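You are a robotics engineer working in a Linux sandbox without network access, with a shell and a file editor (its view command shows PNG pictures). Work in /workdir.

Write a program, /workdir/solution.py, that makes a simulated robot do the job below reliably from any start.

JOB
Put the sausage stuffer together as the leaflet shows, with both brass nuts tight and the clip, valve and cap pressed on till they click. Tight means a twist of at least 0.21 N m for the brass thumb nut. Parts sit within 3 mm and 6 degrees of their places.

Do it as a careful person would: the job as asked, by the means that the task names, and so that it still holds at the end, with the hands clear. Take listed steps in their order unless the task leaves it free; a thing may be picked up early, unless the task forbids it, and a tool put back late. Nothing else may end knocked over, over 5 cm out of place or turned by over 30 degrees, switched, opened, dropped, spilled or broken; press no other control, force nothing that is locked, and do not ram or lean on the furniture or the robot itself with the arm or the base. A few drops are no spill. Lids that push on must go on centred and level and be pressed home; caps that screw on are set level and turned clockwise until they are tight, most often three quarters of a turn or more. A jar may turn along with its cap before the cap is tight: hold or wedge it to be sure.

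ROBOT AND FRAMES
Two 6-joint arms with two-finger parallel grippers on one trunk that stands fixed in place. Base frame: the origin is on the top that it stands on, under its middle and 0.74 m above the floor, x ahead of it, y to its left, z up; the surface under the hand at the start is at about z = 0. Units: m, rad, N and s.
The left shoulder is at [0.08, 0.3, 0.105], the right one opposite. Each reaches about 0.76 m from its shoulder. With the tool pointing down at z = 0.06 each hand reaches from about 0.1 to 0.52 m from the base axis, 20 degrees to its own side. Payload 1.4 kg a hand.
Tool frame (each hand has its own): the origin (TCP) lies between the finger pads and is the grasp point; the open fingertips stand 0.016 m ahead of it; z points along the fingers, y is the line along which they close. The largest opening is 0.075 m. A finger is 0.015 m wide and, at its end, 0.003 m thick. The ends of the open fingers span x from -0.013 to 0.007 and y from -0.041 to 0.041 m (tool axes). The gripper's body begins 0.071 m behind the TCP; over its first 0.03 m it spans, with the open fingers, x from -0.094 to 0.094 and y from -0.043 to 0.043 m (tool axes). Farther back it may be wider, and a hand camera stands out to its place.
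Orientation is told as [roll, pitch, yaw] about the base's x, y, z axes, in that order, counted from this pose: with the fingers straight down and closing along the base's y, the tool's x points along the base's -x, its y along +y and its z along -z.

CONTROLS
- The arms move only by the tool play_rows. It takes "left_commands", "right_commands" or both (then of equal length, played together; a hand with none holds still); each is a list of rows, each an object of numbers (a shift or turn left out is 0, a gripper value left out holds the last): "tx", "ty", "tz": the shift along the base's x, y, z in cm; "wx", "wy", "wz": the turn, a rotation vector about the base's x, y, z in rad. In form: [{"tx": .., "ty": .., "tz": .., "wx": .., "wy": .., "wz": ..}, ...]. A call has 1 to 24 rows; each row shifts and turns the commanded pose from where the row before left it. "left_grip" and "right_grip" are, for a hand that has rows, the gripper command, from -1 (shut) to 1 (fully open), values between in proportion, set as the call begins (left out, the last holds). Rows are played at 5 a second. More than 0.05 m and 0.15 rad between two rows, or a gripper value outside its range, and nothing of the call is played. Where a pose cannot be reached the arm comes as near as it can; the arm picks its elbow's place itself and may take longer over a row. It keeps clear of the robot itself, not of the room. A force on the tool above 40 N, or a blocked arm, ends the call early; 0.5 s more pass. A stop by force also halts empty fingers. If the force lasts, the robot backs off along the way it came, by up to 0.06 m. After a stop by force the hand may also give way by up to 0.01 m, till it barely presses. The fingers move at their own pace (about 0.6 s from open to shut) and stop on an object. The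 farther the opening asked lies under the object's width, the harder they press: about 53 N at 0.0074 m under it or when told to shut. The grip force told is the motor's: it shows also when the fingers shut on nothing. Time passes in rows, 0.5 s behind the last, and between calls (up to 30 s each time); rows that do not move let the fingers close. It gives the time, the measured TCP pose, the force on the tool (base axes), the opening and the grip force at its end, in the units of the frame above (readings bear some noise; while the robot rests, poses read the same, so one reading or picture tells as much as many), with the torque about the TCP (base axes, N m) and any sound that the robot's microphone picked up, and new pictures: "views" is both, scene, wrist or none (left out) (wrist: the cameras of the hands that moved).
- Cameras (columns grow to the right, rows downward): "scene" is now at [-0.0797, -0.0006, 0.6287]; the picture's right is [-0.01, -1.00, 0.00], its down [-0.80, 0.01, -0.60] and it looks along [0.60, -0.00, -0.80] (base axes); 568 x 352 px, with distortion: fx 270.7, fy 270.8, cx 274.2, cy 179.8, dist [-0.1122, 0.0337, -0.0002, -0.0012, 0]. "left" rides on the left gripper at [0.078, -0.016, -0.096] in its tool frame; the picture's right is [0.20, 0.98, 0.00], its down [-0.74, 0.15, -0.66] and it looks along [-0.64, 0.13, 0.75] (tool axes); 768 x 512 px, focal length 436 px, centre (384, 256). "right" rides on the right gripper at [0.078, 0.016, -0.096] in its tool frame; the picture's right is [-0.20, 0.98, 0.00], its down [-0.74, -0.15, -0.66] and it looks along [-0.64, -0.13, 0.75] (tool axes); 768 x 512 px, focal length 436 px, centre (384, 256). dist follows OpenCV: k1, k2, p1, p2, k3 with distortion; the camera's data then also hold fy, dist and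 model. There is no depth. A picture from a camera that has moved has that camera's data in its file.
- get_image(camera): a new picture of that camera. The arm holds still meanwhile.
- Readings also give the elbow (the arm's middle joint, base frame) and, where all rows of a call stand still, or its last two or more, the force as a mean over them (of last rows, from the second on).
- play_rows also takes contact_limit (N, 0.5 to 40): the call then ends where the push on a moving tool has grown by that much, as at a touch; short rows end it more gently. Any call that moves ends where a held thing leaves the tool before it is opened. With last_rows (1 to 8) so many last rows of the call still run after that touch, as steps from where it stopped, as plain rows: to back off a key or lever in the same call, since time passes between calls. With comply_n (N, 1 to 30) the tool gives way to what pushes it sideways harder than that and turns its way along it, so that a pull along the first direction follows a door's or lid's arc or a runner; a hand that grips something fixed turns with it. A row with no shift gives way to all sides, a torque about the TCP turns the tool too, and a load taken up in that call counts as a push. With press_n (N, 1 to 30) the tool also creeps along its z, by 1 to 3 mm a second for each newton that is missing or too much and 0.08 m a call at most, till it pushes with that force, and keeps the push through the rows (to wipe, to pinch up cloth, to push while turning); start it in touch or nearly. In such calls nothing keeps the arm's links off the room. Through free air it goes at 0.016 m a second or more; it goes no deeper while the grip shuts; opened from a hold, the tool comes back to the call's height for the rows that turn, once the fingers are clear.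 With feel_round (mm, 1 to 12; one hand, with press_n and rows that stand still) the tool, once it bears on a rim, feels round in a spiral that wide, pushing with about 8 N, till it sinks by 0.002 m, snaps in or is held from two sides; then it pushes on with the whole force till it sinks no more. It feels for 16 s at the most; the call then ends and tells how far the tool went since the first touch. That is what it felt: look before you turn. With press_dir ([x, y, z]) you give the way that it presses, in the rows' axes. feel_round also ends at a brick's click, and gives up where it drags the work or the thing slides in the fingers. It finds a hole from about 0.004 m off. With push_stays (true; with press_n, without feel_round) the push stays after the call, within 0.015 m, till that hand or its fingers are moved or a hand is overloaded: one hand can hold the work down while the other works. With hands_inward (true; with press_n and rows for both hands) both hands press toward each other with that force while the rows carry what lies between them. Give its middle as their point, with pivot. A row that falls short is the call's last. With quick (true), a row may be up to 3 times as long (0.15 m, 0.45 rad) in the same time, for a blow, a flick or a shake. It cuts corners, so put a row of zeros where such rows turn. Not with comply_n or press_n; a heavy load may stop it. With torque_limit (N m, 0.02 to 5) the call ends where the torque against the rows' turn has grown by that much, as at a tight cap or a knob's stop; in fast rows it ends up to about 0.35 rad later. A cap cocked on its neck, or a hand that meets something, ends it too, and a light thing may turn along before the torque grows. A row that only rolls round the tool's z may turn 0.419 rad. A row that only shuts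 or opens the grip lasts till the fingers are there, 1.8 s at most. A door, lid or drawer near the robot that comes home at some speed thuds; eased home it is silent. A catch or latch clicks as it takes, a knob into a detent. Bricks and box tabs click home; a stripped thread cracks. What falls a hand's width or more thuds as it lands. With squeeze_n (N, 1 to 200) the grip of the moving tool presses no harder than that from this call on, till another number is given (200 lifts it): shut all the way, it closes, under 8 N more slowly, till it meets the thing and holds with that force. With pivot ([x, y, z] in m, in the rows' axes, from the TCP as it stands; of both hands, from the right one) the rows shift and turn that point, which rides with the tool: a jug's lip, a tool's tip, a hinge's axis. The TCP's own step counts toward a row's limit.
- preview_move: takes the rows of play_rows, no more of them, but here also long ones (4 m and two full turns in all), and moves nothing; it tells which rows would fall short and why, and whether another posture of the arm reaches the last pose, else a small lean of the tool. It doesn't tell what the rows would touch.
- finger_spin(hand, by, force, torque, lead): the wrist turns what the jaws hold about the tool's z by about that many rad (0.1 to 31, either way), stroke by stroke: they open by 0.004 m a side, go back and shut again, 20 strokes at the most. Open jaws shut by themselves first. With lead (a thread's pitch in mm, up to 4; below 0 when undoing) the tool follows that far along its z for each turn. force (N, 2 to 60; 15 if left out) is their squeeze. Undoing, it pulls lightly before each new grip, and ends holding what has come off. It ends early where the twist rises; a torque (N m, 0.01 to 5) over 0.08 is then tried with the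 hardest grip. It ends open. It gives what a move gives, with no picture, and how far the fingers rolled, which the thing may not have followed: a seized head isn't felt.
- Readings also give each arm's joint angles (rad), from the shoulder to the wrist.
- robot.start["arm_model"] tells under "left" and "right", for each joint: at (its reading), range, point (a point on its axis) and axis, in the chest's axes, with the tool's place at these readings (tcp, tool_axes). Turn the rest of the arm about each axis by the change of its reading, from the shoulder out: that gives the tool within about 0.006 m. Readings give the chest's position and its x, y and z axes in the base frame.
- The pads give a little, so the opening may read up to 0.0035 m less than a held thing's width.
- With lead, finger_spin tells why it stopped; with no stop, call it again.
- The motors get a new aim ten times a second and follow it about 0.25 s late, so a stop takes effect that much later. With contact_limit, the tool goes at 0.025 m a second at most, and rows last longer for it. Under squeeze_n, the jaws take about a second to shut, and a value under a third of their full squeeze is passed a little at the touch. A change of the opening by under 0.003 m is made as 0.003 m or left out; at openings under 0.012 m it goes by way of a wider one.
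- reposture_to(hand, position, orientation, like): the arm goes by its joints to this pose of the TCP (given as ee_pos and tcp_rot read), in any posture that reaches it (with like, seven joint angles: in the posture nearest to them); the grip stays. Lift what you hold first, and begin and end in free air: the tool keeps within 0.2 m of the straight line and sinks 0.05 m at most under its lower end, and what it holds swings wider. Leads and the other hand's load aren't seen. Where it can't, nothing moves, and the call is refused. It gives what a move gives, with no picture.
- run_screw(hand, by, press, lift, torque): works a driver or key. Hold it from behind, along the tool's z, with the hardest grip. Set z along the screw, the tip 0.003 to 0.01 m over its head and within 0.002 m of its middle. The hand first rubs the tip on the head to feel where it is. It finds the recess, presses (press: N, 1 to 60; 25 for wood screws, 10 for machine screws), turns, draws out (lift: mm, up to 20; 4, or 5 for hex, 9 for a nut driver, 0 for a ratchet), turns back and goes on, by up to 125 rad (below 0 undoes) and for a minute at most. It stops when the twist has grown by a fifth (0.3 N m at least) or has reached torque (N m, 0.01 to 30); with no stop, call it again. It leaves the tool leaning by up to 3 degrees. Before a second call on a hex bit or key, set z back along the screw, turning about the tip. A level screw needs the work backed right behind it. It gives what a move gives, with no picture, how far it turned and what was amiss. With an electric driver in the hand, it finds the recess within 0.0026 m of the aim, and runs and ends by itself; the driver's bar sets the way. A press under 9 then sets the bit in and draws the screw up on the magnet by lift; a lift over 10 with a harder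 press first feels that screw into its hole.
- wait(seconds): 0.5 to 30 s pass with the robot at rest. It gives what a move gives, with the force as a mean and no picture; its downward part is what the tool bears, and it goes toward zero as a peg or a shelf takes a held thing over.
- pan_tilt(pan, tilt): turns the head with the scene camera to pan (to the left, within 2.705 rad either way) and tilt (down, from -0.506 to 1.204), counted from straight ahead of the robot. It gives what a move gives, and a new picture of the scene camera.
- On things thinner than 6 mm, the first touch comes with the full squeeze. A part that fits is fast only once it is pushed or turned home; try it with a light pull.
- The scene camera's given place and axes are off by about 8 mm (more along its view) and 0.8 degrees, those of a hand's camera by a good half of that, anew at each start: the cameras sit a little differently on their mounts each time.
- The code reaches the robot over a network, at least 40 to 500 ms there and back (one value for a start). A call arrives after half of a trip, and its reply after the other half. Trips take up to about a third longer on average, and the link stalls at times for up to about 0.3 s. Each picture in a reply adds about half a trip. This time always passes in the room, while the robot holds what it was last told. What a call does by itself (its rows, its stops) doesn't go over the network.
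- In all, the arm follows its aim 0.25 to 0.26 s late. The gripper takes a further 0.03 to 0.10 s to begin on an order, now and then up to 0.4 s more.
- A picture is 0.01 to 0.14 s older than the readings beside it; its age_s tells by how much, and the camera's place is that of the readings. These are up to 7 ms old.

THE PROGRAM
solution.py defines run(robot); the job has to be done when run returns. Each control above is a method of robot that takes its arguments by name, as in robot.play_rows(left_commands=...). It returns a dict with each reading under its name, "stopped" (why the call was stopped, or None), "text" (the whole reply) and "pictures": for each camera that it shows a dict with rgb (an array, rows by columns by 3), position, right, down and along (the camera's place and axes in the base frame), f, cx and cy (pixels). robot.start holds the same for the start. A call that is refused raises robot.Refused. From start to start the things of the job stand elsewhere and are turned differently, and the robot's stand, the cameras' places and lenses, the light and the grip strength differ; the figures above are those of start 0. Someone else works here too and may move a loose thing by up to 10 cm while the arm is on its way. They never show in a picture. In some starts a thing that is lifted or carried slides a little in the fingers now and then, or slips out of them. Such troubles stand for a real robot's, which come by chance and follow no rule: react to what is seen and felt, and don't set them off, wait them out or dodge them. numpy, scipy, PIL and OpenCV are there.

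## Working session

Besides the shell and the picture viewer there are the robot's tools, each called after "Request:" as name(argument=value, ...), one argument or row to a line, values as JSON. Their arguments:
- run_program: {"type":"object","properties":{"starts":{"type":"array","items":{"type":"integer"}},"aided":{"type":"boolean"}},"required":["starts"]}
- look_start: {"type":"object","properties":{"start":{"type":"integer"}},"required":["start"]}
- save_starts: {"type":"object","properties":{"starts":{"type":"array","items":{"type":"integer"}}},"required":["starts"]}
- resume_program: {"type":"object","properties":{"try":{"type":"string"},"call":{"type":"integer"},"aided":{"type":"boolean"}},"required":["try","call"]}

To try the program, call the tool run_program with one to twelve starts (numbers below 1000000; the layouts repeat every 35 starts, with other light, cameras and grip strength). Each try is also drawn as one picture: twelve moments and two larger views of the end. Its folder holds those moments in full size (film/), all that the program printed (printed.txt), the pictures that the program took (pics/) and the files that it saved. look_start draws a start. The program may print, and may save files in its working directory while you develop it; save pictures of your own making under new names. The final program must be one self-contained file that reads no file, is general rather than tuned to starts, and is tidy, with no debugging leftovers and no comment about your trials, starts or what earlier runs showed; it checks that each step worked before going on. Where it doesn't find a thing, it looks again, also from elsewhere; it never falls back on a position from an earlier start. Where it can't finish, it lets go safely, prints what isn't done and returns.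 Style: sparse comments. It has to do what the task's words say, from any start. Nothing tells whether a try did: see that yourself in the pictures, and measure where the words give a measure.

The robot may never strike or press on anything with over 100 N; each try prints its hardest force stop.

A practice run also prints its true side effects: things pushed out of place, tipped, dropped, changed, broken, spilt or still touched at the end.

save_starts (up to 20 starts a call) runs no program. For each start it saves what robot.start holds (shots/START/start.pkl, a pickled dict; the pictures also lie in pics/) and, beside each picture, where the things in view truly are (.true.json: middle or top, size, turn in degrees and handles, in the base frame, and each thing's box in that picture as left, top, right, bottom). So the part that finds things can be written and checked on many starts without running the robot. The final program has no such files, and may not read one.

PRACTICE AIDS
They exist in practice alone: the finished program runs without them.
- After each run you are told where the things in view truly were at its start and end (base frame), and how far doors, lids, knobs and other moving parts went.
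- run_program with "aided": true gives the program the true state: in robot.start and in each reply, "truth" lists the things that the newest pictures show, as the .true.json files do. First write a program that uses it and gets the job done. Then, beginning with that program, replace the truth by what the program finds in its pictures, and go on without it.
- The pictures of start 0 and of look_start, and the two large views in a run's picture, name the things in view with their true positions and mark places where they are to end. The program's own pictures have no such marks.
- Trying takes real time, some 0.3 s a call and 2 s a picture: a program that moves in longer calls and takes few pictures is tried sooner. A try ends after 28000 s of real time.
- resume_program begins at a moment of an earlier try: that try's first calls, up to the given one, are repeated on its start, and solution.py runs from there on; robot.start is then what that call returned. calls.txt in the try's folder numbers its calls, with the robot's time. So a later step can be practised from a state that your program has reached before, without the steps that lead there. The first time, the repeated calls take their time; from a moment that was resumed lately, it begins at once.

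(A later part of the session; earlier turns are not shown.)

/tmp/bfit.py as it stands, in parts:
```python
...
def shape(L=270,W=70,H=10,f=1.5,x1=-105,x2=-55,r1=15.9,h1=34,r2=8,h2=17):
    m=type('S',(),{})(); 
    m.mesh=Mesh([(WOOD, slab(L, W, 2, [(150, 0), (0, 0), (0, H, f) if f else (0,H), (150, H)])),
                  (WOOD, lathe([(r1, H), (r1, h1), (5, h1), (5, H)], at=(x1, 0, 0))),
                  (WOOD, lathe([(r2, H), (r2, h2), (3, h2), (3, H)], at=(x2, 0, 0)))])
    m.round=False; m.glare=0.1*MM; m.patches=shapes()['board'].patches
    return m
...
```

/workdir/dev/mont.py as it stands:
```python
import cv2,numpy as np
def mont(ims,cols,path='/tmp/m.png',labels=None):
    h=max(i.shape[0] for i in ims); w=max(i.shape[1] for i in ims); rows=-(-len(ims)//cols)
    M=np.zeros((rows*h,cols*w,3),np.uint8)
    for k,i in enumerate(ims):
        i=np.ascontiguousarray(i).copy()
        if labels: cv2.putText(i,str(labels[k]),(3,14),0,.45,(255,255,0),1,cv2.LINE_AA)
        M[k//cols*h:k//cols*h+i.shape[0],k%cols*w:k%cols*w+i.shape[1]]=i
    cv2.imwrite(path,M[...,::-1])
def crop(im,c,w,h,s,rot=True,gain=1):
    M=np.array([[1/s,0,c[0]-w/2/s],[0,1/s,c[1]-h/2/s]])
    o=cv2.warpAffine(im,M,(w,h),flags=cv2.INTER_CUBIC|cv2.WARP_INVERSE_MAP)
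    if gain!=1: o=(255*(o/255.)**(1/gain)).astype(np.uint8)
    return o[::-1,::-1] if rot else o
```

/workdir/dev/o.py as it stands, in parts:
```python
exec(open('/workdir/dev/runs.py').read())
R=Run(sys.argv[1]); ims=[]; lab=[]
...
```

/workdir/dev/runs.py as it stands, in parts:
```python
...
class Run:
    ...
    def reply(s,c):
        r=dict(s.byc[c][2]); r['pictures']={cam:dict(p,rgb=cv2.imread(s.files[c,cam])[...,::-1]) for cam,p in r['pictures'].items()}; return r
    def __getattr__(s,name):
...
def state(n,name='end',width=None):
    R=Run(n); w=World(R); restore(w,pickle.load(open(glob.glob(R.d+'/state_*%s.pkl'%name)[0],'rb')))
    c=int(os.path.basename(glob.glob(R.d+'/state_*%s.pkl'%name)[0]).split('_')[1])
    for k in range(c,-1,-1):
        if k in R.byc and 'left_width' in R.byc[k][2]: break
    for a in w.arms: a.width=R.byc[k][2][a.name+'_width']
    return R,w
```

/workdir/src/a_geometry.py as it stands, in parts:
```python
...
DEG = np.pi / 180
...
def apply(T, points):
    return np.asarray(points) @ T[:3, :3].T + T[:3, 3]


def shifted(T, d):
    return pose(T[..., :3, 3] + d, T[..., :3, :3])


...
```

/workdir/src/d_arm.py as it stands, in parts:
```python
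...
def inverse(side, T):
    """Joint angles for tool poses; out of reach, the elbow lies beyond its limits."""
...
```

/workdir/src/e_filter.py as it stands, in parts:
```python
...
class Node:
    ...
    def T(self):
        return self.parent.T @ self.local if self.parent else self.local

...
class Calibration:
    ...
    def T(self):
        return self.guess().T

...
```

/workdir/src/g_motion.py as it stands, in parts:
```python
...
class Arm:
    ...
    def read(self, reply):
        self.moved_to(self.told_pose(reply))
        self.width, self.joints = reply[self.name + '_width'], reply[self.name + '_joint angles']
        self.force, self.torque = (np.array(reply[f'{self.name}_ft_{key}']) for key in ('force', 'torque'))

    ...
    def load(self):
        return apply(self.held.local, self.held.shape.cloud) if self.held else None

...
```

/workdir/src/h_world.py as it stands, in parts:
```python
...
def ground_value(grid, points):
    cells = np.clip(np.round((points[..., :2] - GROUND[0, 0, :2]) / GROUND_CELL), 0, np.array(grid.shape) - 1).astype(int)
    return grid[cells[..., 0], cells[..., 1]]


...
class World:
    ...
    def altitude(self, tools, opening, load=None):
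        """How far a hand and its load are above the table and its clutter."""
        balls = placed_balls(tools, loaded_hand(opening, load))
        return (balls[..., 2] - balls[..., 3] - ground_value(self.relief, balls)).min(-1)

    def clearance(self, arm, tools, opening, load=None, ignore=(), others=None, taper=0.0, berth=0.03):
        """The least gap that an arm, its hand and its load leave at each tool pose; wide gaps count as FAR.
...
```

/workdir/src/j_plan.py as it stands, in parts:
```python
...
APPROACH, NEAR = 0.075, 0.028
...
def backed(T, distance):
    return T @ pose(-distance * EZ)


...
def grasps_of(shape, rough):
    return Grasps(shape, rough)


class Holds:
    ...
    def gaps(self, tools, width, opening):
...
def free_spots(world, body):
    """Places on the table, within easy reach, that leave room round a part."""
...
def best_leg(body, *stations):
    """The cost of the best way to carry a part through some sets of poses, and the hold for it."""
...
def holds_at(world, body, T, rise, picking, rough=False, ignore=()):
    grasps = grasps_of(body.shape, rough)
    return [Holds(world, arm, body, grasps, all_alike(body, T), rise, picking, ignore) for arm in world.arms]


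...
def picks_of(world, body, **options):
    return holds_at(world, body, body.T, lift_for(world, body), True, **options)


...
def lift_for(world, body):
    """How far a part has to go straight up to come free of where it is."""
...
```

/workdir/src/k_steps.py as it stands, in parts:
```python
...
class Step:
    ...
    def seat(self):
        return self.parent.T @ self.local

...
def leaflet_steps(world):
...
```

```bash
cd /workdir; awk '/===== rod/{f=1} f' runs/035_start12/log.txt | grep -v "cand \|reply:" | head -110 | cut -c1-190
```

```text
#1244 2372s ===== rod
#1245 2372s move rod right False 
#1251 2381s       saw rod sup 0.54 col 0.49 len 351 sur 0.1  [0.0 0.1 0.0 | -0.0 0.0 0.0]
#1251 2381s pick rod [-0.0 -0.2 0.0 | -0.0 0.0 0.0] opening 32.00
#1253 2384s       saw rod sup 0.51 col 0.51 len 470 sur 0.9  [0.2 -0.1 -0.0 | -0.0 0.0 0.0]
#1253 2384s pick rod [0.2 -0.2 -0.1 | -0.0 0.0 0.0] opening 32.00
#1256 2390s at grasp [-1.   -0.54  0.58]
#1257 2391s width 11.00 12
#1259 2394s       saw rod sup 0.46 col 0.60 len 430 sur 0.7  [1.3 -0.5 -0.4 | -0.2 -0.5 -0.0]
#1266 2408s       saw rod sup 0.46 col 0.84 len 437 sur 6.6  [4.5 -0.1 -1.0 | -0.0 -2.0 -0.0]
#1272 2417s       saw rod sup 0.45 col 0.87 len 447 sur 5.8  [1.5 -0.0 0.0 | 0.0 -0.7 -0.0]
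#1273 2417s       saw yoke sup 0.68 col 0.87 len 924 sur 1.9  [0.0 -0.0 0.0 | 0.0 -0.0 -0.0]
#1273 2417s       saw rod sup 0.32 col 0.75 len 376 sur 0.3  [1.1 -0.4 0.2 | -0.2 -0.5 -0.0]
#1273 2417s look rod [14.0 -13.1 95.1 | -3.1 -3.7 0.0]
#1276 2424s       saw rod sup 0.38 col 0.79 len 439 sur 2.6  [0.2 0.2 -0.0 | 0.1 -0.1 -0.0]
#1277 2424s       saw yoke sup 0.67 col 0.85 len 918 sur 1.1  [0.0 0.0 -0.0 | -0.0 -0.0 -0.0]
#1277 2424s       MISSED rod sup 0.17 col 0.80 len 386 sur 0.8  
#1277 2424s look rod [-0.6 -0.1 94.9 | -0.1 -0.2 0.0]
#1279 2429s       saw rod sup 0.33 col 0.79 len 441 sur 3.1  [0.1 0.2 -0.0 | 0.1 -0.1 -0.0]
#1280 2429s       saw yoke sup 0.68 col 0.83 len 910 sur 1.6  [0.0 0.0 -0.0 | -0.0 -0.0 -0.0]
#1280 2429s       MISSED rod sup 0.13 col 0.80 len 392 sur 2.5  
#1280 2429s look rod [-3.3 2.7 94.5 | 0.6 0.4 0.0]
#1283 2435s       saw rod sup 0.40 col 0.79 len 442 sur 3.1  [0.5 0.2 -0.2 | 0.1 -0.2 0.0]
#1284 2435s       saw yoke sup 0.67 col 0.84 len 910 sur 4.0  [-0.0 -0.0 -0.0 | -0.0 -0.0 -0.1]
#1284 2435s       MISSED rod sup 0.16 col 0.83 len 374 sur 4.0  
#1284 2435s look rod [-4.7 4.9 94.6 | 1.0 0.6 0.0]
#1284 2435s probe True in by -5.16
#1285 2441s    rub 0 [ 4.23 -4.11 -0.  ] 3 [15.4 -11.8 77.3 | -2.5 -2.9 -0.0] [ 3.75 -4.47 -6.88]
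#1287 2442s       saw rod sup 0.39 col 0.79 len 470 sur 8.1  [1.0 0.3 -0.0 | 0.2 -0.4 0.0]
#1288 2442s       saw yoke sup 0.67 col 0.84 len 918 sur 2.1  [-0.1 0.1 -0.0 | -0.0 -0.0 -0.0]
#1288 2442s       saw rod sup 0.26 col 0.67 len 335 sur 1.9  [3.1 -1.2 0.1 | -0.6 -1.6 0.0]
#1288 2442s look rod [19.4 -13.2 78.1 | -3.7 -4.4 -0.0]
#1288 2442s coaxed 0 [19.4 -13.2 78.1 | -3.7 -4.4 -0.0]
#1290 2447s       saw rod sup 0.41 col 0.77 len 447 sur 3.0  [0.1 0.1 -0.1 | 0.1 -0.1 -0.0]
#1291 2447s       saw yoke sup 0.67 col 0.85 len 919 sur 1.9  [0.0 0.0 -0.0 | -0.0 -0.0 -0.1]
#1291 2447s       MISSED rod sup 0.17 col 0.80 len 393 sur 0.1  
#1291 2447s look rod [0.1 1.1 95.2 | 0.1 -0.1 -0.0]
#1293 2452s       saw rod sup 0.38 col 0.77 len 446 sur 3.2  [0.1 0.1 -0.3 | 0.1 0.0 -0.0]
#1294 2452s       saw yoke sup 0.66 col 0.84 len 909 sur 1.5  [0.0 0.0 -0.0 | -0.0 -0.0 -0.0]
#1294 2452s       MISSED rod sup 0.15 col 0.79 len 386 sur 2.0  
#1294 2452s look rod [-0.6 1.8 93.5 | 0.3 0.2 -0.0]
#1296 2458s       saw rod sup 0.38 col 0.77 len 459 sur 4.4  [0.6 0.2 -0.2 | 0.1 -0.2 0.0]
#1297 2458s       saw yoke sup 0.69 col 0.83 len 902 sur 1.3  [0.0 0.0 -0.0 | -0.0 -0.0 -0.0]
#1297 2458s       MISSED rod sup 0.17 col 0.71 len 367 sur 0.6  
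#1297 2458s look rod [-0.9 -0.4 83.9 | 0.1 -0.1 0.0]
#1297 2458s probe False in by 5.64
#1300 2470s       saw yoke sup 0.61 col 0.26 len 917 sur 3.7  [-0.0 0.0 -0.0 | -0.0 0.0 0.4]
#1300 2470s       saw rod sup 0.39 col 0.92 len 236 sur 3.1  [-0.3 -0.1 -0.1 | 0.1 0.1 -0.0]
#1301 2470s       saw yoke sup 0.64 col 0.82 len 899 sur 1.0  [0.0 0.1 -0.0 | -0.0 -0.0 -0.0]
#1301 2470s       MISSED rod sup 0.22 col 0.19 len 101 sur 2.6  
#1301 2470s look rod [-8.9 5.2 9.7 | 1.1 1.9 -0.0]
#1301 2470s slid False
#1303 2475s       saw yoke sup 0.67 col 0.42 len 1345 sur 1.8  [-0.1 0.0 -0.0 | -0.0 -0.0 0.2]
#1303 2475s       saw rod sup 0.47 col 0.93 len 183 sur 0.7  [-0.0 -0.1 0.3 | 0.0 -0.0 0.0]
#1304 2475s       saw yoke sup 0.65 col 0.83 len 894 sur 1.1  [0.0 0.0 -0.0 | 0.0 -0.0 -0.1]
#1304 2475s       saw rod sup 0.27 col 0.06 len 74 sur 2.9  [2.1 -0.8 0.1 | 0.3 0.4 0.0]
#1304 2475s look rod [-4.0 0.5 2.2 | 1.1 1.3 0.0]
#1304 2475s slid False
#1306 2479s       saw yoke sup 0.65 col 0.41 len 1355 sur 2.0  [-0.0 0.0 -0.0 | -0.0 -0.0 0.1]
#1306 2479s       saw rod sup 0.32 col 0.92 len 249 sur 1.0  [0.3 -0.0 0.2 | 0.0 -0.2 0.0]
#1307 2479s       saw yoke sup 0.63 col 0.81 len 888 sur 1.0  [0.1 0.0 -0.0 | 0.0 -0.0 -0.1]
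#1307 2479s       saw rod sup 0.30 col 0.06 len 73 sur 0.5  [-0.6 0.2 0.0 | 0.2 0.5 -0.0]
#1307 2479s look rod [-3.4 -0.6 1.8 | 0.6 0.8 0.0]
#1307 2479s slid False
#1308 2483s    rub 0 [ 3.34  0.64 -0.  ] 3 [13.3 1.8 -10.5 | -0.2 -2.9 0.0] [-1.22 -1.68  2.8 ]
#1310 2484s       saw yoke sup 0.52 col 0.34 len 1786 sur 4.7  [0.4 -0.1 0.0 | -0.0 -0.0 -0.5]
#1310 2484s       saw rod sup 0.39 col 0.89 len 162 sur 0.6  [-0.1 -0.0 0.1 | 0.2 -0.0 -0.0]
#1310 2484s       MISSED nut sup 0.31 col 0.16 len 799 sur 3.1  
#1311 2484s       saw yoke sup 0.63 col 0.89 len 893 sur 2.1  [-0.1 0.1 -0.0 | 0.0 -0.0 0.1]
#1311 2484s look rod [12.6 4.5 -9.9 | 0.3 -3.1 0.0]
#1311 2484s coaxed 0 [12.6 4.5 -9.9 | 0.3 -3.1 0.0]
#1313 2488s       saw yoke sup 0.48 col 0.29 len 1881 sur 3.5  [-0.0 -0.1 0.0 | 0.0 0.0 -0.1]
#1313 2488s       saw rod sup 0.42 col 0.91 len 115 sur 2.4  [0.4 0.2 0.1 | -0.4 0.0 0.0]
#1313 2488s       MISSED nut sup 0.33 col 0.24 len 884 sur 3.9  
#1314 2488s       saw yoke sup 0.63 col 0.87 len 899 sur 1.9  [-0.0 0.1 -0.0 | 0.0 -0.0 0.1]
#1314 2488s look rod [10.6 -1.0 -9.6 | -0.8 -2.0 -0.0]
#1314 2488s slid False
#1317 2495s       saw yoke sup 0.71 col 0.62 len 1246 sur 2.2  [-0.2 -0.1 0.0 | 0.0 -0.0 0.3]
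#1317 2495s       MISSED rod sup 0.27 col 0.74 len 245 sur 5.8  
#1318 2495s       saw yoke sup 0.70 col 0.86 len 899 sur 1.1  [0.1 0.1 -0.0 | 0.0 -0.0 -0.0]
#1318 2495s       MISSED rod sup 0.24 col 0.39 len 130 sur 0.8  
#1318 2495s look rod [10.5 -1.1 -9.6 | -0.9 -2.0 -0.0]
#1318 2495s TROUBLE in hand the rod is not where it was
#1318 2495s TROUBLE the rod is not where it was
#1318 2495s LOST rod
#1327 2511s search [0.39 0.05 0.1 ] left
#1332 2518s search [ 0.35 -0.07  0.  ] left
#1341 2532s search [ 0.39 -0.47  0.  ] right
#1350 2546s search [0.58 0.27 0.  ] left
#1356 2557s search [0.39 0.05 0.1 ] left
#1366 2575s search [ 0.59 -0.13  0.  ] right
#1371 2584s search [ 0.31 -0.04  0.  ] right
#1381 2602s search [0.32 0.46 0.  ] left
#1387 2615s search [0.39 0.05 0.1 ] left
#1397 2634s search [0.1  0.38 0.  ] right
#1408 2656s search [ 0.08 -0.21  0.  ] left
#1413 2664s search [ 0.08 -0.01  0.  ] left
#1418 2671s search [0.39 0.05 0.1 ] left
#1419 2671s       MISSED board sup 0.36 col 0.67 len 228 sur 0.7  
#1429 2695s search [0.08 0.37 0.  ] right
#1440 2718s search [0.14 0.09 0.  ] left
#1441 2718s       MISSED board sup 0.42 col 0.87 len 594 sur 2.9  
#1446 2731s search [0.15 0.1  0.  ] left
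#1452 2743s search [0.39 0.05 0.1 ] left
#1462 2762s search [ 0.17 -0.37  0.  ] right
#1471 2777s search [0.2  0.54 0.  ] left
#1481 2796s search [ 0.08 -0.38  0.  ] left
#1487 2807s search [0.39 0.05 0.1 ] left
#1497 2828s search [ 0.12 -0.09  0.  ] right
#1503 2842s search [ 0.34 -0.46  0.  ] right
```

View /workdir/runs/035_start12/film.png

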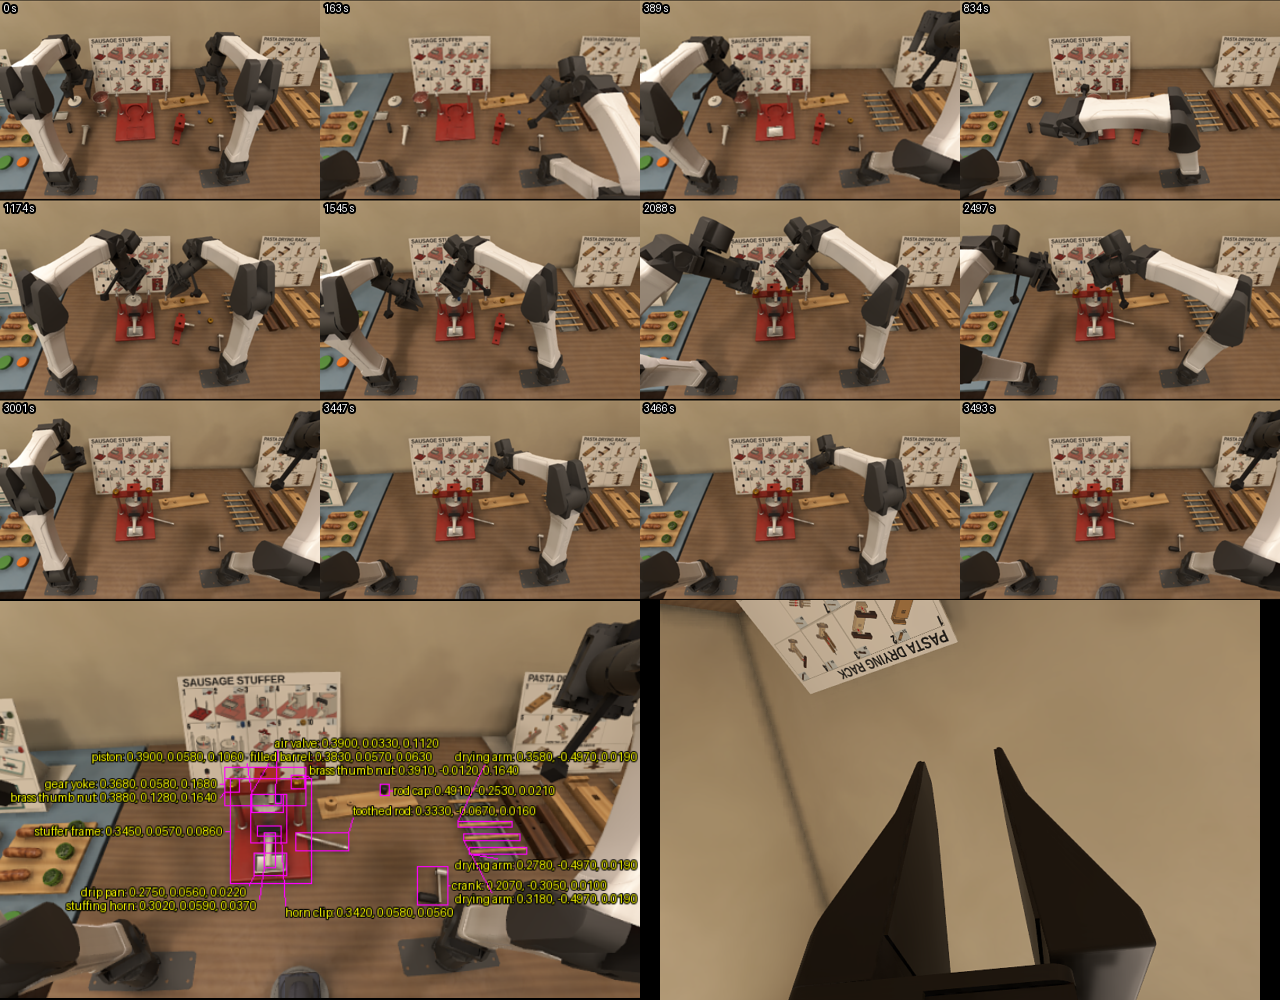

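```bash
cd /workdir; cat > /tmp/q.py <<'E'
import pickle,numpy as np
L=pickle.load(open('/workdir/runs/035_start12/log.pkl','rb'))
for c,name,kw,r in L:
    if 1250<=c<=1320:
        t=[x for x in (r.get('truth') or []) if 'rod' in x['name'] or 'spindle' in x['name']]
        print(c,name,r.get('time_s'),r.get('right_ee_pos'),r.get('right_width'),r.get('right_ft_force'),r.get('stopped'),[(x['name'],x['centre'],x.get('tilt'),x.get('yaw')) for x in t])
print([ (x['name']) for x in L[0][3]['truth']]); print(L[0][3]['truth'][0])
E
python3 /tmp/q.py | cut -c1-250
```

```text
1250 play_rows 2381.1 [0.4327, -0.1649, 0.1745] 0.0322 [-6.2, 1.0, -2.9] None [('toothed rod', [0.444, -0.099, 0.075], 0, -83.0), ('rod cap', [0.491, -0.253, 0.021], 0, 58.0)]
1251 get_image None None None None None [('toothed rod', [0.444, -0.099, 0.075], 0, -83.0), ('rod cap', [0.491, -0.253, 0.021], 0, 58.0)]
1252 play_rows 2383.9 [0.4367, -0.1256, 0.1452] 0.0322 [2.0, -1.5, 1.9] None [('toothed rod', [0.444, -0.099, 0.075], 0, -83.0), ('rod cap', [0.491, -0.253, 0.021], 0, 58.0)]
1253 get_image None None None None None [('toothed rod', [0.444, -0.099, 0.075], 0, -83.0), ('rod cap', [0.491, -0.253, 0.021], 0, 58.0)]
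1254 play_rows 2386.6 [0.4393, -0.1145, 0.1346] 0.0322 [-5.3, -1.2, -1.9] None [('toothed rod', [0.444, -0.099, 0.075], 0, -83.0), ('rod cap', [0.491, -0.253, 0.021], 0, 58.0)]
1255 play_rows 2388.0 [0.4438, -0.1174, 0.1365] 0.0322 [-7.1, 0.0, -2.7] None [('toothed rod', [0.444, -0.099, 0.075], 0, -83.0), ('rod cap', [0.491, -0.253, 0.021], 0, 58.0)]
1256 play_rows 2389.9 [0.4416, -0.1075, 0.1267] 0.0322 [0.9, 0.1, 2.1] None [('toothed rod', [0.444, -0.099, 0.075], 0, -83.0), ('rod cap', [0.491, -0.253, 0.021], 0, 58.0)]
1257 play_rows 2391.1 [0.4416, -0.1068, 0.1264] 0.011 [-2.3, -2.1, 1.6] None [('toothed rod', [0.444, -0.099, 0.075], 0, -83.0), ('rod cap', [0.491, -0.253, 0.021], 0, 58.0)]
1258 play_rows 2393.8 [0.4427, -0.1087, 0.1686] 0.0107 [-7.2, -0.8, -4.1] None [('toothed rod', [0.444, -0.1, 0.094], 0, -83.0), ('rod cap', [0.491, -0.253, 0.021], 0, 58.0)]
1259 get_image None None None None None [('toothed rod', [0.444, -0.1, 0.094], 0, -83.0), ('rod cap', [0.491, -0.253, 0.021], 0, 58.0)]
1260 preview_move None None None None None [('toothed rod', [0.444, -0.1, 0.094], 0, -83.0), ('rod cap', [0.491, -0.253, 0.021], 0, 58.0)]
1261 preview_move None None None None None [('toothed rod', [0.444, -0.1, 0.094], 0, -83.0), ('rod cap', [0.491, -0.253, 0.021], 0, 58.0)]
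1262 play_rows 2402.8 [0.396, -0.0292, 0.2993] 0.0107 [4.9, 2.6, 4.1] None [('toothed rod', [0.397, -0.03, 0.223], 8, -101.0), ('rod cap', [0.491, -0.253, 0.021], 0, 58.0)]
1263 play_rows 2405.2 [0.356, 0.0227, 0.351] 0.0107 [-3.6, -3.4, -6.6] None [('toothed rod', [0.358, 0.029, 0.276], 3, -119.0), ('rod cap', [0.491, -0.253, 0.021], 0, 58.0)]
1264 reposture_to 2406.1 [0.3563, 0.0223, 0.3468] 0.0107 [5.1, 3.9, 5.3] None [('toothed rod', [0.357, 0.028, 0.271], 3, -119.0), ('rod cap', [0.491, -0.253, 0.021], 0, 58.0)]
1265 play_rows 2407.8 [0.3824, 0.0459, 0.3149] 0.0107 [-2.4, -1.3, 0.4] None [('toothed rod', [0.374, 0.043, 0.241], 15, -119.0), ('rod cap', [0.491, -0.253, 0.021], 0, 58.0)]
1266 get_image None None None None None [('toothed rod', [0.374, 0.043, 0.241], 15, -119.0), ('rod cap', [0.491, -0.253, 0.021], 0, 58.0)]
1267 preview_move None None None None None [('toothed rod', [0.374, 0.043, 0.241], 15, -119.0), ('rod cap', [0.491, -0.253, 0.021], 0, 58.0)]
1268 play_rows 2414.3 [0.3829, 0.0464, 0.3148] 0.0107 [-1.0, -0.9, 0.1] None [('toothed rod', [0.374, 0.043, 0.241], 15, -119.0), ('rod cap', [0.491, -0.253, 0.021], 0, 58.0)]
1269 reposture_to 2415.2 [0.3832, 0.0464, 0.3146] 0.0107 [-1.9, -1.1, -1.2] None [('toothed rod', [0.374, 0.043, 0.241], 15, -119.0), ('rod cap', [0.491, -0.253, 0.021], 0, 58.0)]
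1270 play_rows 2417.0 [0.3833, 0.0465, 0.3146] 0.0107 [-0.8, -0.1, -0.8] None [('toothed rod', [0.374, 0.043, 0.241], 15, -119.0), ('rod cap', [0.491, -0.253, 0.021], 0, 58.0)]
1271 preview_move None None None None None [('toothed rod', [0.374, 0.043, 0.241], 15, -119.0), ('rod cap', [0.491, -0.253, 0.021], 0, 58.0)]
1272 get_image None None None None None [('toothed rod', [0.374, 0.043, 0.241], 15, -119.0), ('rod cap', [0.491, -0.253, 0.021], 0, 58.0)]
1273 get_image None None None None None [('toothed rod', [0.374, 0.043, 0.241], 16, -119.0), ('rod cap', [0.491, -0.253, 0.021], 0, 58.0)]
1274 play_rows 2422.6 [0.3873, 0.0508, 0.3145] 0.0107 [3.9, 5.3, 5.0] None [('toothed rod', [0.376, 0.046, 0.241], 18, -118.0), ('rod cap', [0.491, -0.253, 0.021], 0, 58.0)]
1275 play_rows 2423.9 [0.3878, 0.0513, 0.3148] 0.0107 [0.8, 1.6, -0.5] None [('toothed rod', [0.377, 0.047, 0.241], 19, -118.0), ('rod cap', [0.491, -0.253, 0.021], 0, 58.0)]
1276 get_image None None None None None [('toothed rod', [0.377, 0.047, 0.242], 19, -118.0), ('rod cap', [0.491, -0.253, 0.021], 0, 58.0)]
1277 get_image None None None None None [('toothed rod', [0.377, 0.047, 0.242], 19, -118.0), ('rod cap', [0.491, -0.253, 0.021], 0, 58.0)]
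1278 play_rows 2429.2 [0.3884, 0.0524, 0.3142] 0.0107 [5.1, 4.4, 5.5] None [('toothed rod', [0.377, 0.047, 0.241], 19, -118.0), ('rod cap', [0.491, -0.253, 0.021], 0, 58.0)]
1279 get_image None None None None None [('toothed rod', [0.377, 0.047, 0.241], 19, -118.0), ('rod cap', [0.491, -0.253, 0.021], 0, 58.0)]
1280 get_image None None None None None [('toothed rod', [0.377, 0.047, 0.241], 19, -118.0), ('rod cap', [0.491, -0.253, 0.021], 0, 58.0)]
1281 play_rows 2434.3 [0.3896, 0.0532, 0.3133] 0.0107 [-4.2, -3.9, -7.0] stopped in row 4 (right hand): the force on the tool changed by as much as was asked; the commanded pose now lies on the row's line, as far along as the tool got [('toothed rod'
1282 reposture_to 2435.3 [0.3902, 0.0534, 0.3155] 0.0107 [1.0, 0.6, 1.1] None [('toothed rod', [0.378, 0.048, 0.244], 20, -118.0), ('rod cap', [0.491, -0.253, 0.021], 0, 58.0)]
1283 get_image None None None None None [('toothed rod', [0.378, 0.048, 0.243], 20, -118.0), ('rod cap', [0.491, -0.253, 0.021], 0, 58.0)]
1284 get_image None None None None None [('toothed rod', [0.378, 0.048, 0.243], 20, -118.0), ('rod cap', [0.491, -0.253, 0.021], 0, 58.0)]
1285 play_rows 2440.6 [0.3834, 0.0426, 0.2977] 0.0107 [-4.4, -3.8, -6.9] None [('toothed rod', [0.367, 0.033, 0.227], 25, -118.0), ('rod cap', [0.491, -0.253, 0.021], 0, 58.0)]
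1286 reposture_to 2441.6 [0.3848, 0.0427, 0.3008] 0.0107 [-4.3, -4.5, -6.1] None [('toothed rod', [0.369, 0.033, 0.23], 25, -118.0), ('rod cap', [0.491, -0.253, 0.021], 0, 58.0)]
1287 get_image None None None None None [('toothed rod', [0.369, 0.033, 0.227], 25, -118.0), ('rod cap', [0.491, -0.253, 0.021], 0, 58.0)]
1288 get_image None None None None None [('toothed rod', [0.369, 0.033, 0.226], 25, -118.0), ('rod cap', [0.491, -0.253, 0.021], 0, 58.0)]
1289 play_rows 2447.4 [0.3876, 0.0514, 0.315] 0.0107 [3.9, 1.7, 1.4] None [('toothed rod', [0.378, 0.045, 0.242], 19, -118.0), ('rod cap', [0.491, -0.253, 0.021], 0, 58.0)]
1290 get_image None None None None None [('toothed rod', [0.378, 0.045, 0.242], 19, -118.0), ('rod cap', [0.491, -0.253, 0.021], 0, 58.0)]
1291 get_image None None None None None [('toothed rod', [0.378, 0.046, 0.242], 19, -118.0), ('rod cap', [0.491, -0.253, 0.021], 0, 58.0)]
1292 play_rows 2452.2 [0.3891, 0.0499, 0.3128] 0.0107 [3.0, 5.4, 5.0] None [('toothed rod', [0.377, 0.046, 0.24], 19, -118.0), ('rod cap', [0.491, -0.253, 0.021], 0, 58.0)]
1293 get_image None None None None None [('toothed rod', [0.377, 0.046, 0.24], 19, -118.0), ('rod cap', [0.491, -0.253, 0.021], 0, 58.0)]
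1294 get_image None None None None None [('toothed rod', [0.377, 0.046, 0.24], 19, -118.0), ('rod cap', [0.491, -0.253, 0.021], 0, 58.0)]
1295 play_rows 2458.4 [0.3869, 0.0521, 0.3043] 0.0107 [0.4, -1.5, -4.4] None [('toothed rod', [0.376, 0.044, 0.232], 21, -118.0), ('rod cap', [0.491, -0.253, 0.021], 0, 58.0)]
1296 get_image None None None None None [('toothed rod', [0.376, 0.044, 0.232], 21, -118.0), ('rod cap', [0.491, -0.253, 0.021], 0, 58.0)]
1297 get_image None None None None None [('toothed rod', [0.375, 0.044, 0.233], 21, -118.0), ('rod cap', [0.491, -0.253, 0.021], 0, 58.0)]
1298 play_rows 2467.7 [0.3902, 0.0528, 0.2393] 0.0107 [2.8, 4.3, 4.5] None [('toothed rod', [0.357, 0.031, 0.185], 49, -111.0), ('rod cap', [0.491, -0.253, 0.021], 0, 58.0)]
1299 play_rows 2469.8 [0.3923, 0.0552, 0.229] 0.0107 [1.7, 4.2, 4.4] None [('toothed rod', [0.353, 0.029, 0.186], 61, -103.0), ('rod cap', [0.491, -0.253, 0.021], 0, 58.0)]
1300 get_image None None None None None [('toothed rod', [0.353, 0.029, 0.186], 61, -103.0), ('rod cap', [0.491, -0.253, 0.021], 0, 58.0)]
1301 get_image None None None None None [('toothed rod', [0.353, 0.029, 0.186], 61, -103.0), ('rod cap', [0.491, -0.253, 0.021], 0, 58.0)]
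1302 play_rows 2474.8 [0.3901, 0.0535, 0.2207] 0.0107 [-0.8, 0.2, 1.2] None [('toothed rod', [0.349, 0.023, 0.187], 70, -93.0), ('rod cap', [0.491, -0.253, 0.021], 0, 58.0)]
1303 get_image None None None None None [('toothed rod', [0.349, 0.023, 0.187], 70, -93.0), ('rod cap', [0.491, -0.253, 0.021], 0, 58.0)]
1304 get_image None None None None None [('toothed rod', [0.349, 0.023, 0.187], 70, -93.0), ('rod cap', [0.491, -0.253, 0.021], 0, 58.0)]
1305 play_rows 2479.1 [0.3909, 0.0537, 0.22] 0.0107 [-5.7, -2.9, -0.5] None [('toothed rod', [0.349, 0.023, 0.187], 71, -91.0), ('rod cap', [0.491, -0.253, 0.021], 0, 58.0)]
1306 get_image None None None None None [('toothed rod', [0.349, 0.023, 0.187], 71, -91.0), ('rod cap', [0.491, -0.253, 0.021], 0, 58.0)]
1307 get_image None None None None None [('toothed rod', [0.349, 0.023, 0.187], 71, -91.0), ('rod cap', [0.491, -0.253, 0.021], 0, 58.0)]
1308 play_rows 2483.2 [0.3956, 0.0444, 0.2084] 0.0107 [-1.7, 1.2, 2.8] None [('toothed rod', [0.352, 0.011, 0.196], 90, -47.0), ('rod cap', [0.491, -0.253, 0.021], 0, 58.0)]
1309 reposture_to 2484.1 [0.3958, 0.045, 0.2091] 0.0107 [-1.9, -1.9, 0.0] None [('toothed rod', [0.352, 0.01, 0.196], 90, -47.0), ('rod cap', [0.491, -0.253, 0.021], 0, 58.0)]
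1310 get_image None None None None None [('toothed rod', [0.352, 0.01, 0.196], 90, -47.0), ('rod cap', [0.491, -0.253, 0.021], 0, 58.0)]
1311 get_image None None None None None [('toothed rod', [0.352, 0.01, 0.196], 90, -47.0), ('rod cap', [0.491, -0.253, 0.021], 0, 58.0)]
1312 play_rows 2488.2 [0.3898, 0.048, 0.2104] 0.0107 [4.4, 2.8, 1.1] None [('toothed rod', [0.347, 0.012, 0.196], 90, -48.0), ('rod cap', [0.491, -0.253, 0.021], 0, 58.0)]
1313 get_image None None None None None [('toothed rod', [0.347, 0.012, 0.196], 90, -48.0), ('rod cap', [0.491, -0.253, 0.021], 0, 58.0)]
1314 get_image None None None None None [('toothed rod', [0.347, 0.012, 0.196], 90, -48.0), ('rod cap', [0.491, -0.253, 0.021], 0, 58.0)]
1315 play_rows 2492.1 [0.3898, 0.0481, 0.2107] 0.0267 [2.3, 1.7, 0.6] None [('toothed rod', [0.333, -0.066, 0.016], 99, 7.0), ('rod cap', [0.491, -0.253, 0.021], 0, 58.0)]
1316 play_rows 2495.2 [0.3709, 0.021, 0.2314] 0.0267 [3.0, 3.4, 1.5] None [('toothed rod', [0.333, -0.067, 0.016], 99, 19.0), ('rod cap', [0.491, -0.253, 0.021], 0, 58.0)]
1317 get_image None None None None None [('toothed rod', [0.333, -0.067, 0.016], 99, 19.0), ('rod cap', [0.491, -0.253, 0.021], 0, 58.0)]
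1318 get_image None None None None None [('toothed rod', [0.333, -0.067, 0.016], 99, 19.0), ('rod cap', [0.491, -0.253, 0.021], 0, 58.0)]
1319 get_image None None None None None [('toothed rod', [0.333, -0.067, 0.016], 99, 19.0), ('rod cap', [0.491, -0.253, 0.021], 0, 58.0)]
1320 preview_move None None None None None [('toothed rod', [0.333, -0.067, 0.016], 99, 19.0), ('rod cap', [0.491, -0.253, 0.021], 0, 58.0)]
['stuffer frame', 'drip pan', 'filled barrel', 'stuffing horn', 'piston', 'gear yoke', 'toothed rod', 'crank', 'horn clip', 'air valve', 'brass thumb nut', 'brass thumb nut', 'rod cap', 'parts board', 'drying arm', 'drying arm']
{'name': 'stuffer frame', 'centre': [0.345, 0.057, 0.086], 'size': [0.18, 0.21, 0.171], 'yaw': -89.0, 'tilt': 0, 'foot_top_z': [0.0, 0.171]}
```

```bash
cd /workdir; cat dev/lib.py | head -80; grep -v "cand \|reply:\|saw " runs/035_start22/log.txt | tail -50 | cut -c1-160
```

```text
import sys,os,pickle,json,glob,time
os.environ.setdefault('OMP_NUM_THREADS','1'); os.environ.setdefault('OPENBLAS_NUM_THREADS','1')
for f in sorted(glob.glob('/workdir/src/*.py')): exec(compile(open(f).read(),f,'exec'))
sys.path.insert(0,'/workdir/dev')
from mont import *
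np.set_printoptions(linewidth=200,suppress=True,precision=2)
exec(open('/workdir/dev/truth.py').read())
def note(*a): pass
#147 359s found cap [547.13 -13.57  10.62] 16.27 0.02 0 True
#147 359s found nut [323.77  -0.03   8.72] 14.38 0.13 0 True
#147 359s found nut [ 286.01 -125.77    8.9 ] 16.08 0.03 0 True
#147 359s found valve [450.5  126.86   6.52] 14.67 1.41 0 True
#147 359s ===== drip pan
#148 359s move pan left False 
#154 371s pick pan [-0.2 -0.3 -0.0 | 0.0 -0.0 -0.3] opening 70.00
#156 374s       MISSED barrel sup 0.58 col 0.00 len 362 sur 7.7  
#156 374s       MISSED horn sup 0.58 col 0.16 len 216 sur 2.9  
#156 374s pick pan [0.3 -0.3 0.1 | 0.1 -0.0 -0.4] opening 70.00
#158 378s at grasp [ 0.08 -0.27  0.65]
#159 380s width 49.00 50
#161 382s       MISSED horn sup 0.41 col 0.11 len 284 sur 0.2  
#175 408s look drip pan [-1.0 0.9 33.1 | -0.2 -1.0 -0.1]
#179 414s look drip pan [0.9 0.2 10.0 | -0.2 -0.4 -0.0]
#182 420s look drip pan [1.0 0.7 5.7 | 0.0 -0.0 -0.0]
#186 428s look drip pan [0.4 0.9 1.5 | -0.3 -0.5 0.2]
#186 428s probe True in by 1.74
#189 434s       MISSED barrel sup 0.34 col 0.16 len 147 sur 0.1  
#189 434s look drip pan [0.5 0.2 1.0 | -0.2 -0.3 0.3]
#189 434s slid False
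#193 442s look drip pan [0.6 -0.1 0.4 | -0.3 -0.6 0.6]
#193 442s ===== barrel
#194 442s TROUBLE there is no way to take the barrel
#205 470s inspect barrel left
#206 470s TROUBLE there is no way to take the barrel
#212 483s inspect barrel left
#213 483s TROUBLE there is no way to take the barrel
#219 496s inspect barrel left
#220 496s TROUBLE there is no way to take the barrel
#226 509s inspect barrel left
#231 517s inspect barrel left
#232 517s TROUBLE there is no way to take the barrel
#237 524s inspect barrel left
#238 524s TROUBLE there is no way to take the barrel
#244 537s inspect barrel left
#249 545s inspect barrel left
#250 545s TROUBLE there is no way to take the barrel
#255 552s inspect barrel left
#256 552s TROUBLE there is no way to take the barrel
#262 565s inspect barrel left
#267 573s inspect barrel left
#268 573s TROUBLE there is no way to take the barrel
#273 580s inspect barrel left
#274 580s TROUBLE there is no way to take the barrel
#280 594s inspect barrel left
#285 602s inspect barrel left
#286 602s TROUBLE there is no way to take the barrel
#291 609s inspect barrel left
#292 609s TROUBLE there is no way to take the barrel
```

View /workdir/runs/035_start22/film.png

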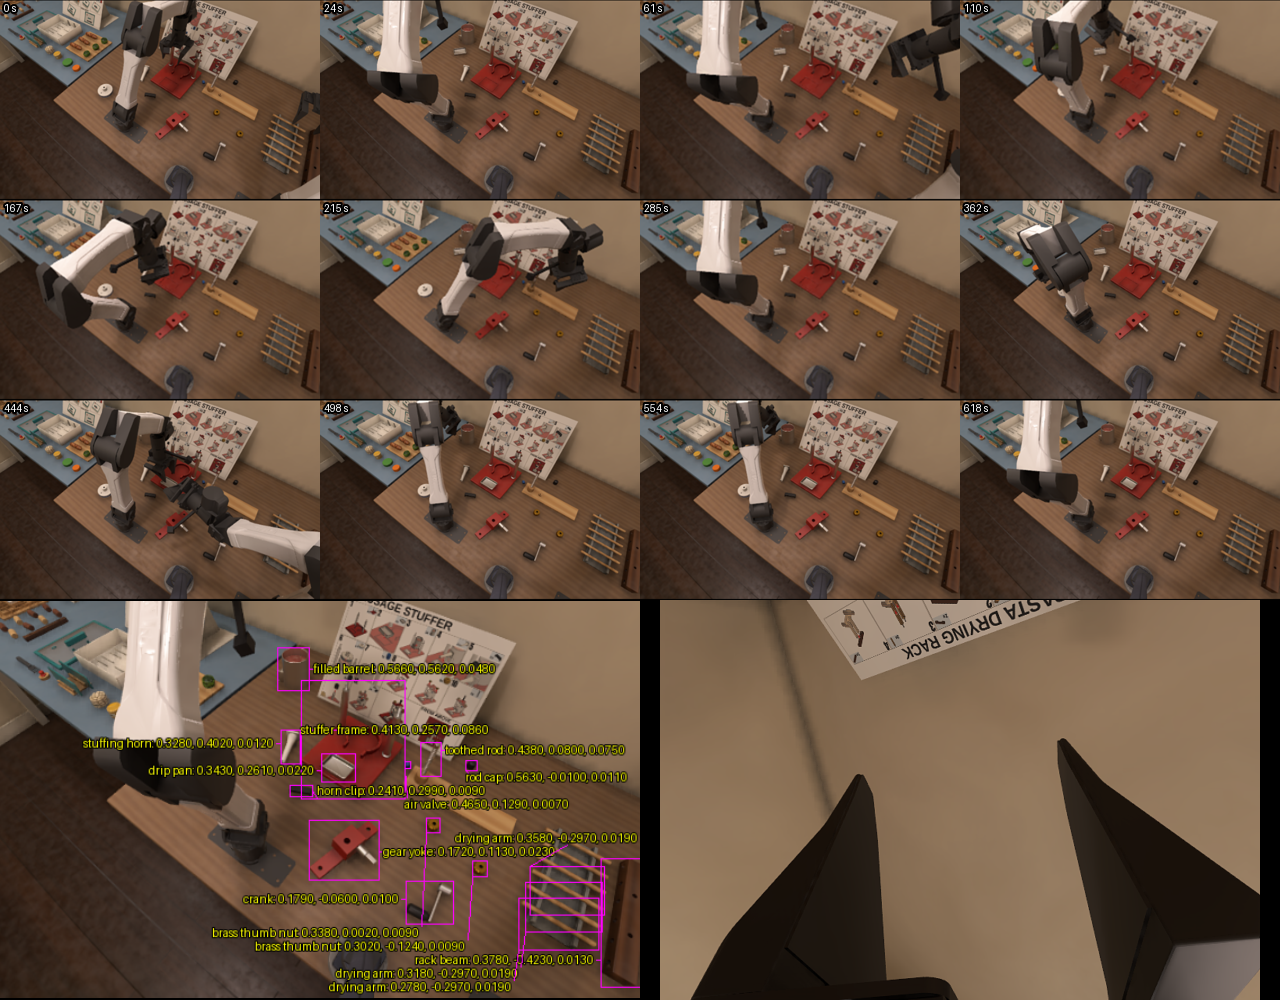

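```bash
cd /workdir; python3 - <<'E'
import re
s=open('dev/runs.py').read()
s=s.replace("r=dict(s.byc[c][2]); r['pictures']={cam:dict(p,rgb=cv2.imread(s.files[c,cam])[...,::-1]) for cam,p in r['pictures'].items()}; return r","r=dict(s.byc[c][2]); r['pictures']={cam:dict(p,rgb=cv2.imread(s.files[c,cam])[...,::-1]) for cam,p in r['pictures'].items() if (c,cam) in s.files}; return r")
open('dev/runs.py','w').write(s)
E
tail -30 dev/runs.py; cat > /tmp/q.py <<'E'
exec(open('/workdir/dev/runs.py').read())
R,w=state('35.22','barrel')
steps=leaflet_steps(w); st=steps[1]; b=st.body
print(b.T, w['leaflet'].T, w['frame'].T)
g=grasps_of(b.shape,False); print(len(g.poses))
arm=w.arms[0]
lift=lift_for(w,b); print('lift',lift)
tools=b.T@g.poses
st3=np.stack([tools,shifted(tools,lift),backed(tools,APPROACH)],1)
room=arm.calibration.room(inverse(1,st3))
print('room best',room.min(1).max(), (room.min(1)>0.045).sum())
ok=np.flatnonzero(room.min(1)>0.045)
h=picks_of(w,b)[0]
print(best_leg(b,picks_of(w,b))[0], best_leg(b,holds_at(w,b,st.seat,st.rise,False))[0])
print('relief at barrel',ground_value(w.relief,b.middle), w.relief.max())
if len(ok):
    print('gap',w.clearance(arm,tools[ok],0.016,ignore=[b]).max(), 'alt', w.altitude(tools[ok],0.016).max())
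print(arm.calibration.values[:6]/DEG)
E
python3 /tmp/q.py
```

```text
        if name not in ('play_rows','get_image','pan_tilt','wait'): raise AttributeError(name)
        def call(**kw):
            s.k+=1; assert s.log[s.k][1]==name,(s.k,name); return s.reply(s.log[s.k][0])
        return call
    def world(s,c,after=True):
        """world, arm and picture of the look at call c"""
        _,name,focus,st0,st1,widths=s.looks[c]; w=World(s)
        restore(w,pickle.loads(pickle.dumps(dict(st1 if after else st0,P=st0['P'].astype(float)))))
        for a,x in zip(w.arms,widths): a.width=x
        arm=w.arms[name=='right']; pic=Picture(s.reply(c)['pictures'][name],arm.table_tone)
        if not arm.held: pic.blank(pic.silhouette(hand_mesh(arm.gap_mm),inv(arm.camera.local)))
        w.focus=[w.bodies[i] for i in focus]
        return w,arm,pic
    def overlay(s,c,kinds=None,size=(700,470),full=False,plain=False,gain=1.3):
        w,arm,pic=s.world(c); V=inv(arm.camera.T)
        bs=[b for b in w.bodies if b.known and (b.kind in kinds if kinds else full or b in w.focus)]
        items=[(b.shape.mesh,V@b.T) for b in bs]; bl=w.blockers(arm.camera.T)
        box=(0,0,*pic.size) if full else None
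        if not full:
            px=Edges(pic,*items[0],[]).pixels if not kinds else np.concatenate([Edges(pic,m,T,[]).pixels for b,(m,T) in zip(bs,items) if b.kind==kinds[0]])
            if not kinds: px=Edges(pic,w.focus[0].shape.mesh,V@w.focus[0].T,[]).pixels
            box=(*(px.min(0)-25),*(px.max(0)+25)) if len(px) else None
        return show(pic,[] if plain else items,size,gain,False,bl,box)
def state(n,name='end',width=None):
    R=Run(n); w=World(R); restore(w,pickle.load(open(glob.glob(R.d+'/state_*%s.pkl'%name)[0],'rb')))
    c=int(os.path.basename(glob.glob(R.d+'/state_*%s.pkl'%name)[0]).split('_')[1])
    for k in range(c,-1,-1):
        if k in R.byc and 'left_width' in R.byc[k][2]: break
    for a in w.arms: a.width=R.byc[k][2][a.name+'_width']
    return R,w
[[-0.99  0.15  0.    0.56]
 [-0.15 -0.99  0.    0.55]
 [ 0.   -0.    1.   -0.  ]
 [ 0.    0.    0.    1.  ]] [[-0.01  1.    0.06  0.53]
 [-1.   -0.01  0.    0.25]
 [ 0.   -0.06  1.    0.  ]
 [ 0.    0.    0.    1.  ]] [[-0.06  1.    0.    0.45]
 [-1.   -0.06 -0.    0.25]
 [-0.   -0.    1.    0.  ]
 [ 0.    0.    0.    1.  ]]
2680
lift [0.   0.   0.03]
room best 0.6407342425124594 90
0.8264941406249999 0.28002807617187503
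relief at barrel 0.0 0.28
gap 0.06 alt 0.083966205914552
[0.59 0.29 0.49 2.59 0.22 1.95]
```

```bash
cd /workdir; cat > /tmp/q.py <<'E'
exec(open('/workdir/dev/runs.py').read())
R,w=state('35.22','barrel')
steps=leaflet_steps(w); st=steps[1]; b=st.body
print(b.shape.mesh.radius, free_spots(w,b))
picks=picks_of(w,b); h=picks[0]; g=h.grasps
ok=np.flatnonzero(np.isfinite(h.least))
for k in ok[::5]:
    T=b.T@g.poses[k]; print(k,T[:3,3],T[:3,2],T[:3,1],h.least[k],g.costs[k])
seats=holds_at(w,b,st.seat,st.rise,False)
ok2=np.flatnonzero(np.isfinite(seats[0].least)); print(len(ok2), np.intersect1d(ok,ok2))
for k in np.intersect1d(ok,ok2)[::3]:
    T=st.seat@g.poses[k]; print(k,T[:3,3],T[:3,2],T[:3,1],seats[0].least[k], seats[0].gaps(T[None],0.0022,0.005))
E
python3 /tmp/q.py
```

```text
0.06765798179076878 []
503 [0.54 0.52 0.09] [ 0.6  -0.24 -0.77] [ 0.37  0.93 -0.  ] 0.1164 0.7224621125123534
615 [0.55 0.51 0.09] [ 0.64 -0.07 -0.77] [ 0.11  0.99 -0.  ] 0.11633 0.7224621125123534
620 [0.55 0.51 0.09] [ 0.49 -0.06 -0.87] [ 0.11  0.99 -0.  ] 0.6167 0.42
625 [0.55 0.51 0.09] [ 0.49 -0.06 -0.87] [ 0.11  0.99 -0.  ] 1.602 0.45999999999999996
729 [0.56 0.51 0.1 ] [ 0.63  0.09 -0.77] [-0.15  0.99  0.  ] 0.11633 0.916844913186036
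734 [0.55 0.51 0.1 ] [ 0.49  0.07 -0.87] [-0.15  0.99  0.  ] 0.482 1.4543501475680456
739 [0.56 0.51 0.1 ] [ 0.49  0.07 -0.87] [-0.15  0.99  0.  ] 1.466 1.1222044904565662
842 [0.56 0.51 0.1 ] [ 0.59  0.26 -0.77] [-0.4   0.92  0.  ] 0.1164 1.3772040995469017
954 [0.57 0.52 0.1 ] [ 0.5   0.4  -0.77] [-0.62  0.78  0.  ] 0.11646 1.3772040995469021
1065 [0.58 0.52 0.1 ] [ 0.38  0.52 -0.77] [-0.8  0.6  0. ] 0.3818 1.3772040995469021
2014 [0.54 0.59 0.1 ] [ 0.63  0.09 -0.77] [-0.15  0.99  0.  ] 0.11633 1.3772040995469021
2126 [0.53 0.58 0.1 ] [ 0.59  0.26 -0.77] [-0.4   0.92  0.  ] 0.1164 1.3772040995469026
2238 [0.53 0.58 0.1 ] [ 0.5   0.4  -0.77] [-0.62  0.78  0.  ] 0.11646 1.3772040995469021
2345 [0.53 0.57 0.09] [ 0.38  0.52 -0.77] [-0.8  0.6  0. ] 0.1166 0.7224621125123534
2350 [0.52 0.57 0.09] [ 0.3   0.4  -0.87] [-0.8  0.6  0. ] 0.4065 0.42
2355 [0.53 0.57 0.09] [ 0.3   0.4  -0.87] [-0.8  0.6  0. ] 1.225 0.45999999999999996
2458 [0.52 0.56 0.09] [ 0.23  0.6  -0.77] [-0.93  0.37  0.  ] 0.1167 0.7400000000000001
2569 [0.52 0.55 0.09] [ 0.07  0.64 -0.77] [-0.99  0.11  0.  ] 0.11786 0.7224621125123534
967 [503 504 505 506 507]
503 [0.48 0.23 0.1 ] [ 0.35  0.54 -0.77] [-0.83  0.55  0.  ] 0.1172 [-0.]
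506 [0.47 0.22 0.11] [ 0.35  0.54 -0.77] [-0.83  0.55  0.  ] 0.1172 [-0.]
```

```bash
cd /workdir; cat > /tmp/q.py <<'E'
exec(open('/workdir/dev/runs.py').read())
ims=[]
for n,nm in (('35.22','barrel'),('35.12','barrel'),('35.13','barrel'),('35.16','barrel'),('35.19','yoke'),('35.25','barrel')):
    R,w=state(n,nm)
    im=np.zeros(w.relief.shape+(3,),np.uint8)
    im[w.clutter==0]=(200,200,200); im[w.clutter==1]=(90,90,90); im[w.clutter>1]=(0,120,200)
    im[w.relief>0]=im[w.relief>0]//2+(0,0,120); im[w.relief>0.1]=(0,0,255)
    im=cv2.resize(im,None,fx=4,fy=4,interpolation=cv2.INTER_NEAREST)
    for b in w.known:
        for p in apply(b.T,b.shape.cloud): cv2.circle(im,(int((p[1]+0.755)*400),int((p[0]+.005)*400)),1,(0,160,0),-1)
    ims.append(im[::-1,::-1])
cv2.imwrite('/tmp/m.png',np.vstack([np.hstack(ims[i:i+2]) for i in (0,2,4)]))
E
python3 /tmp/q.py
```

```text
(no output)
```

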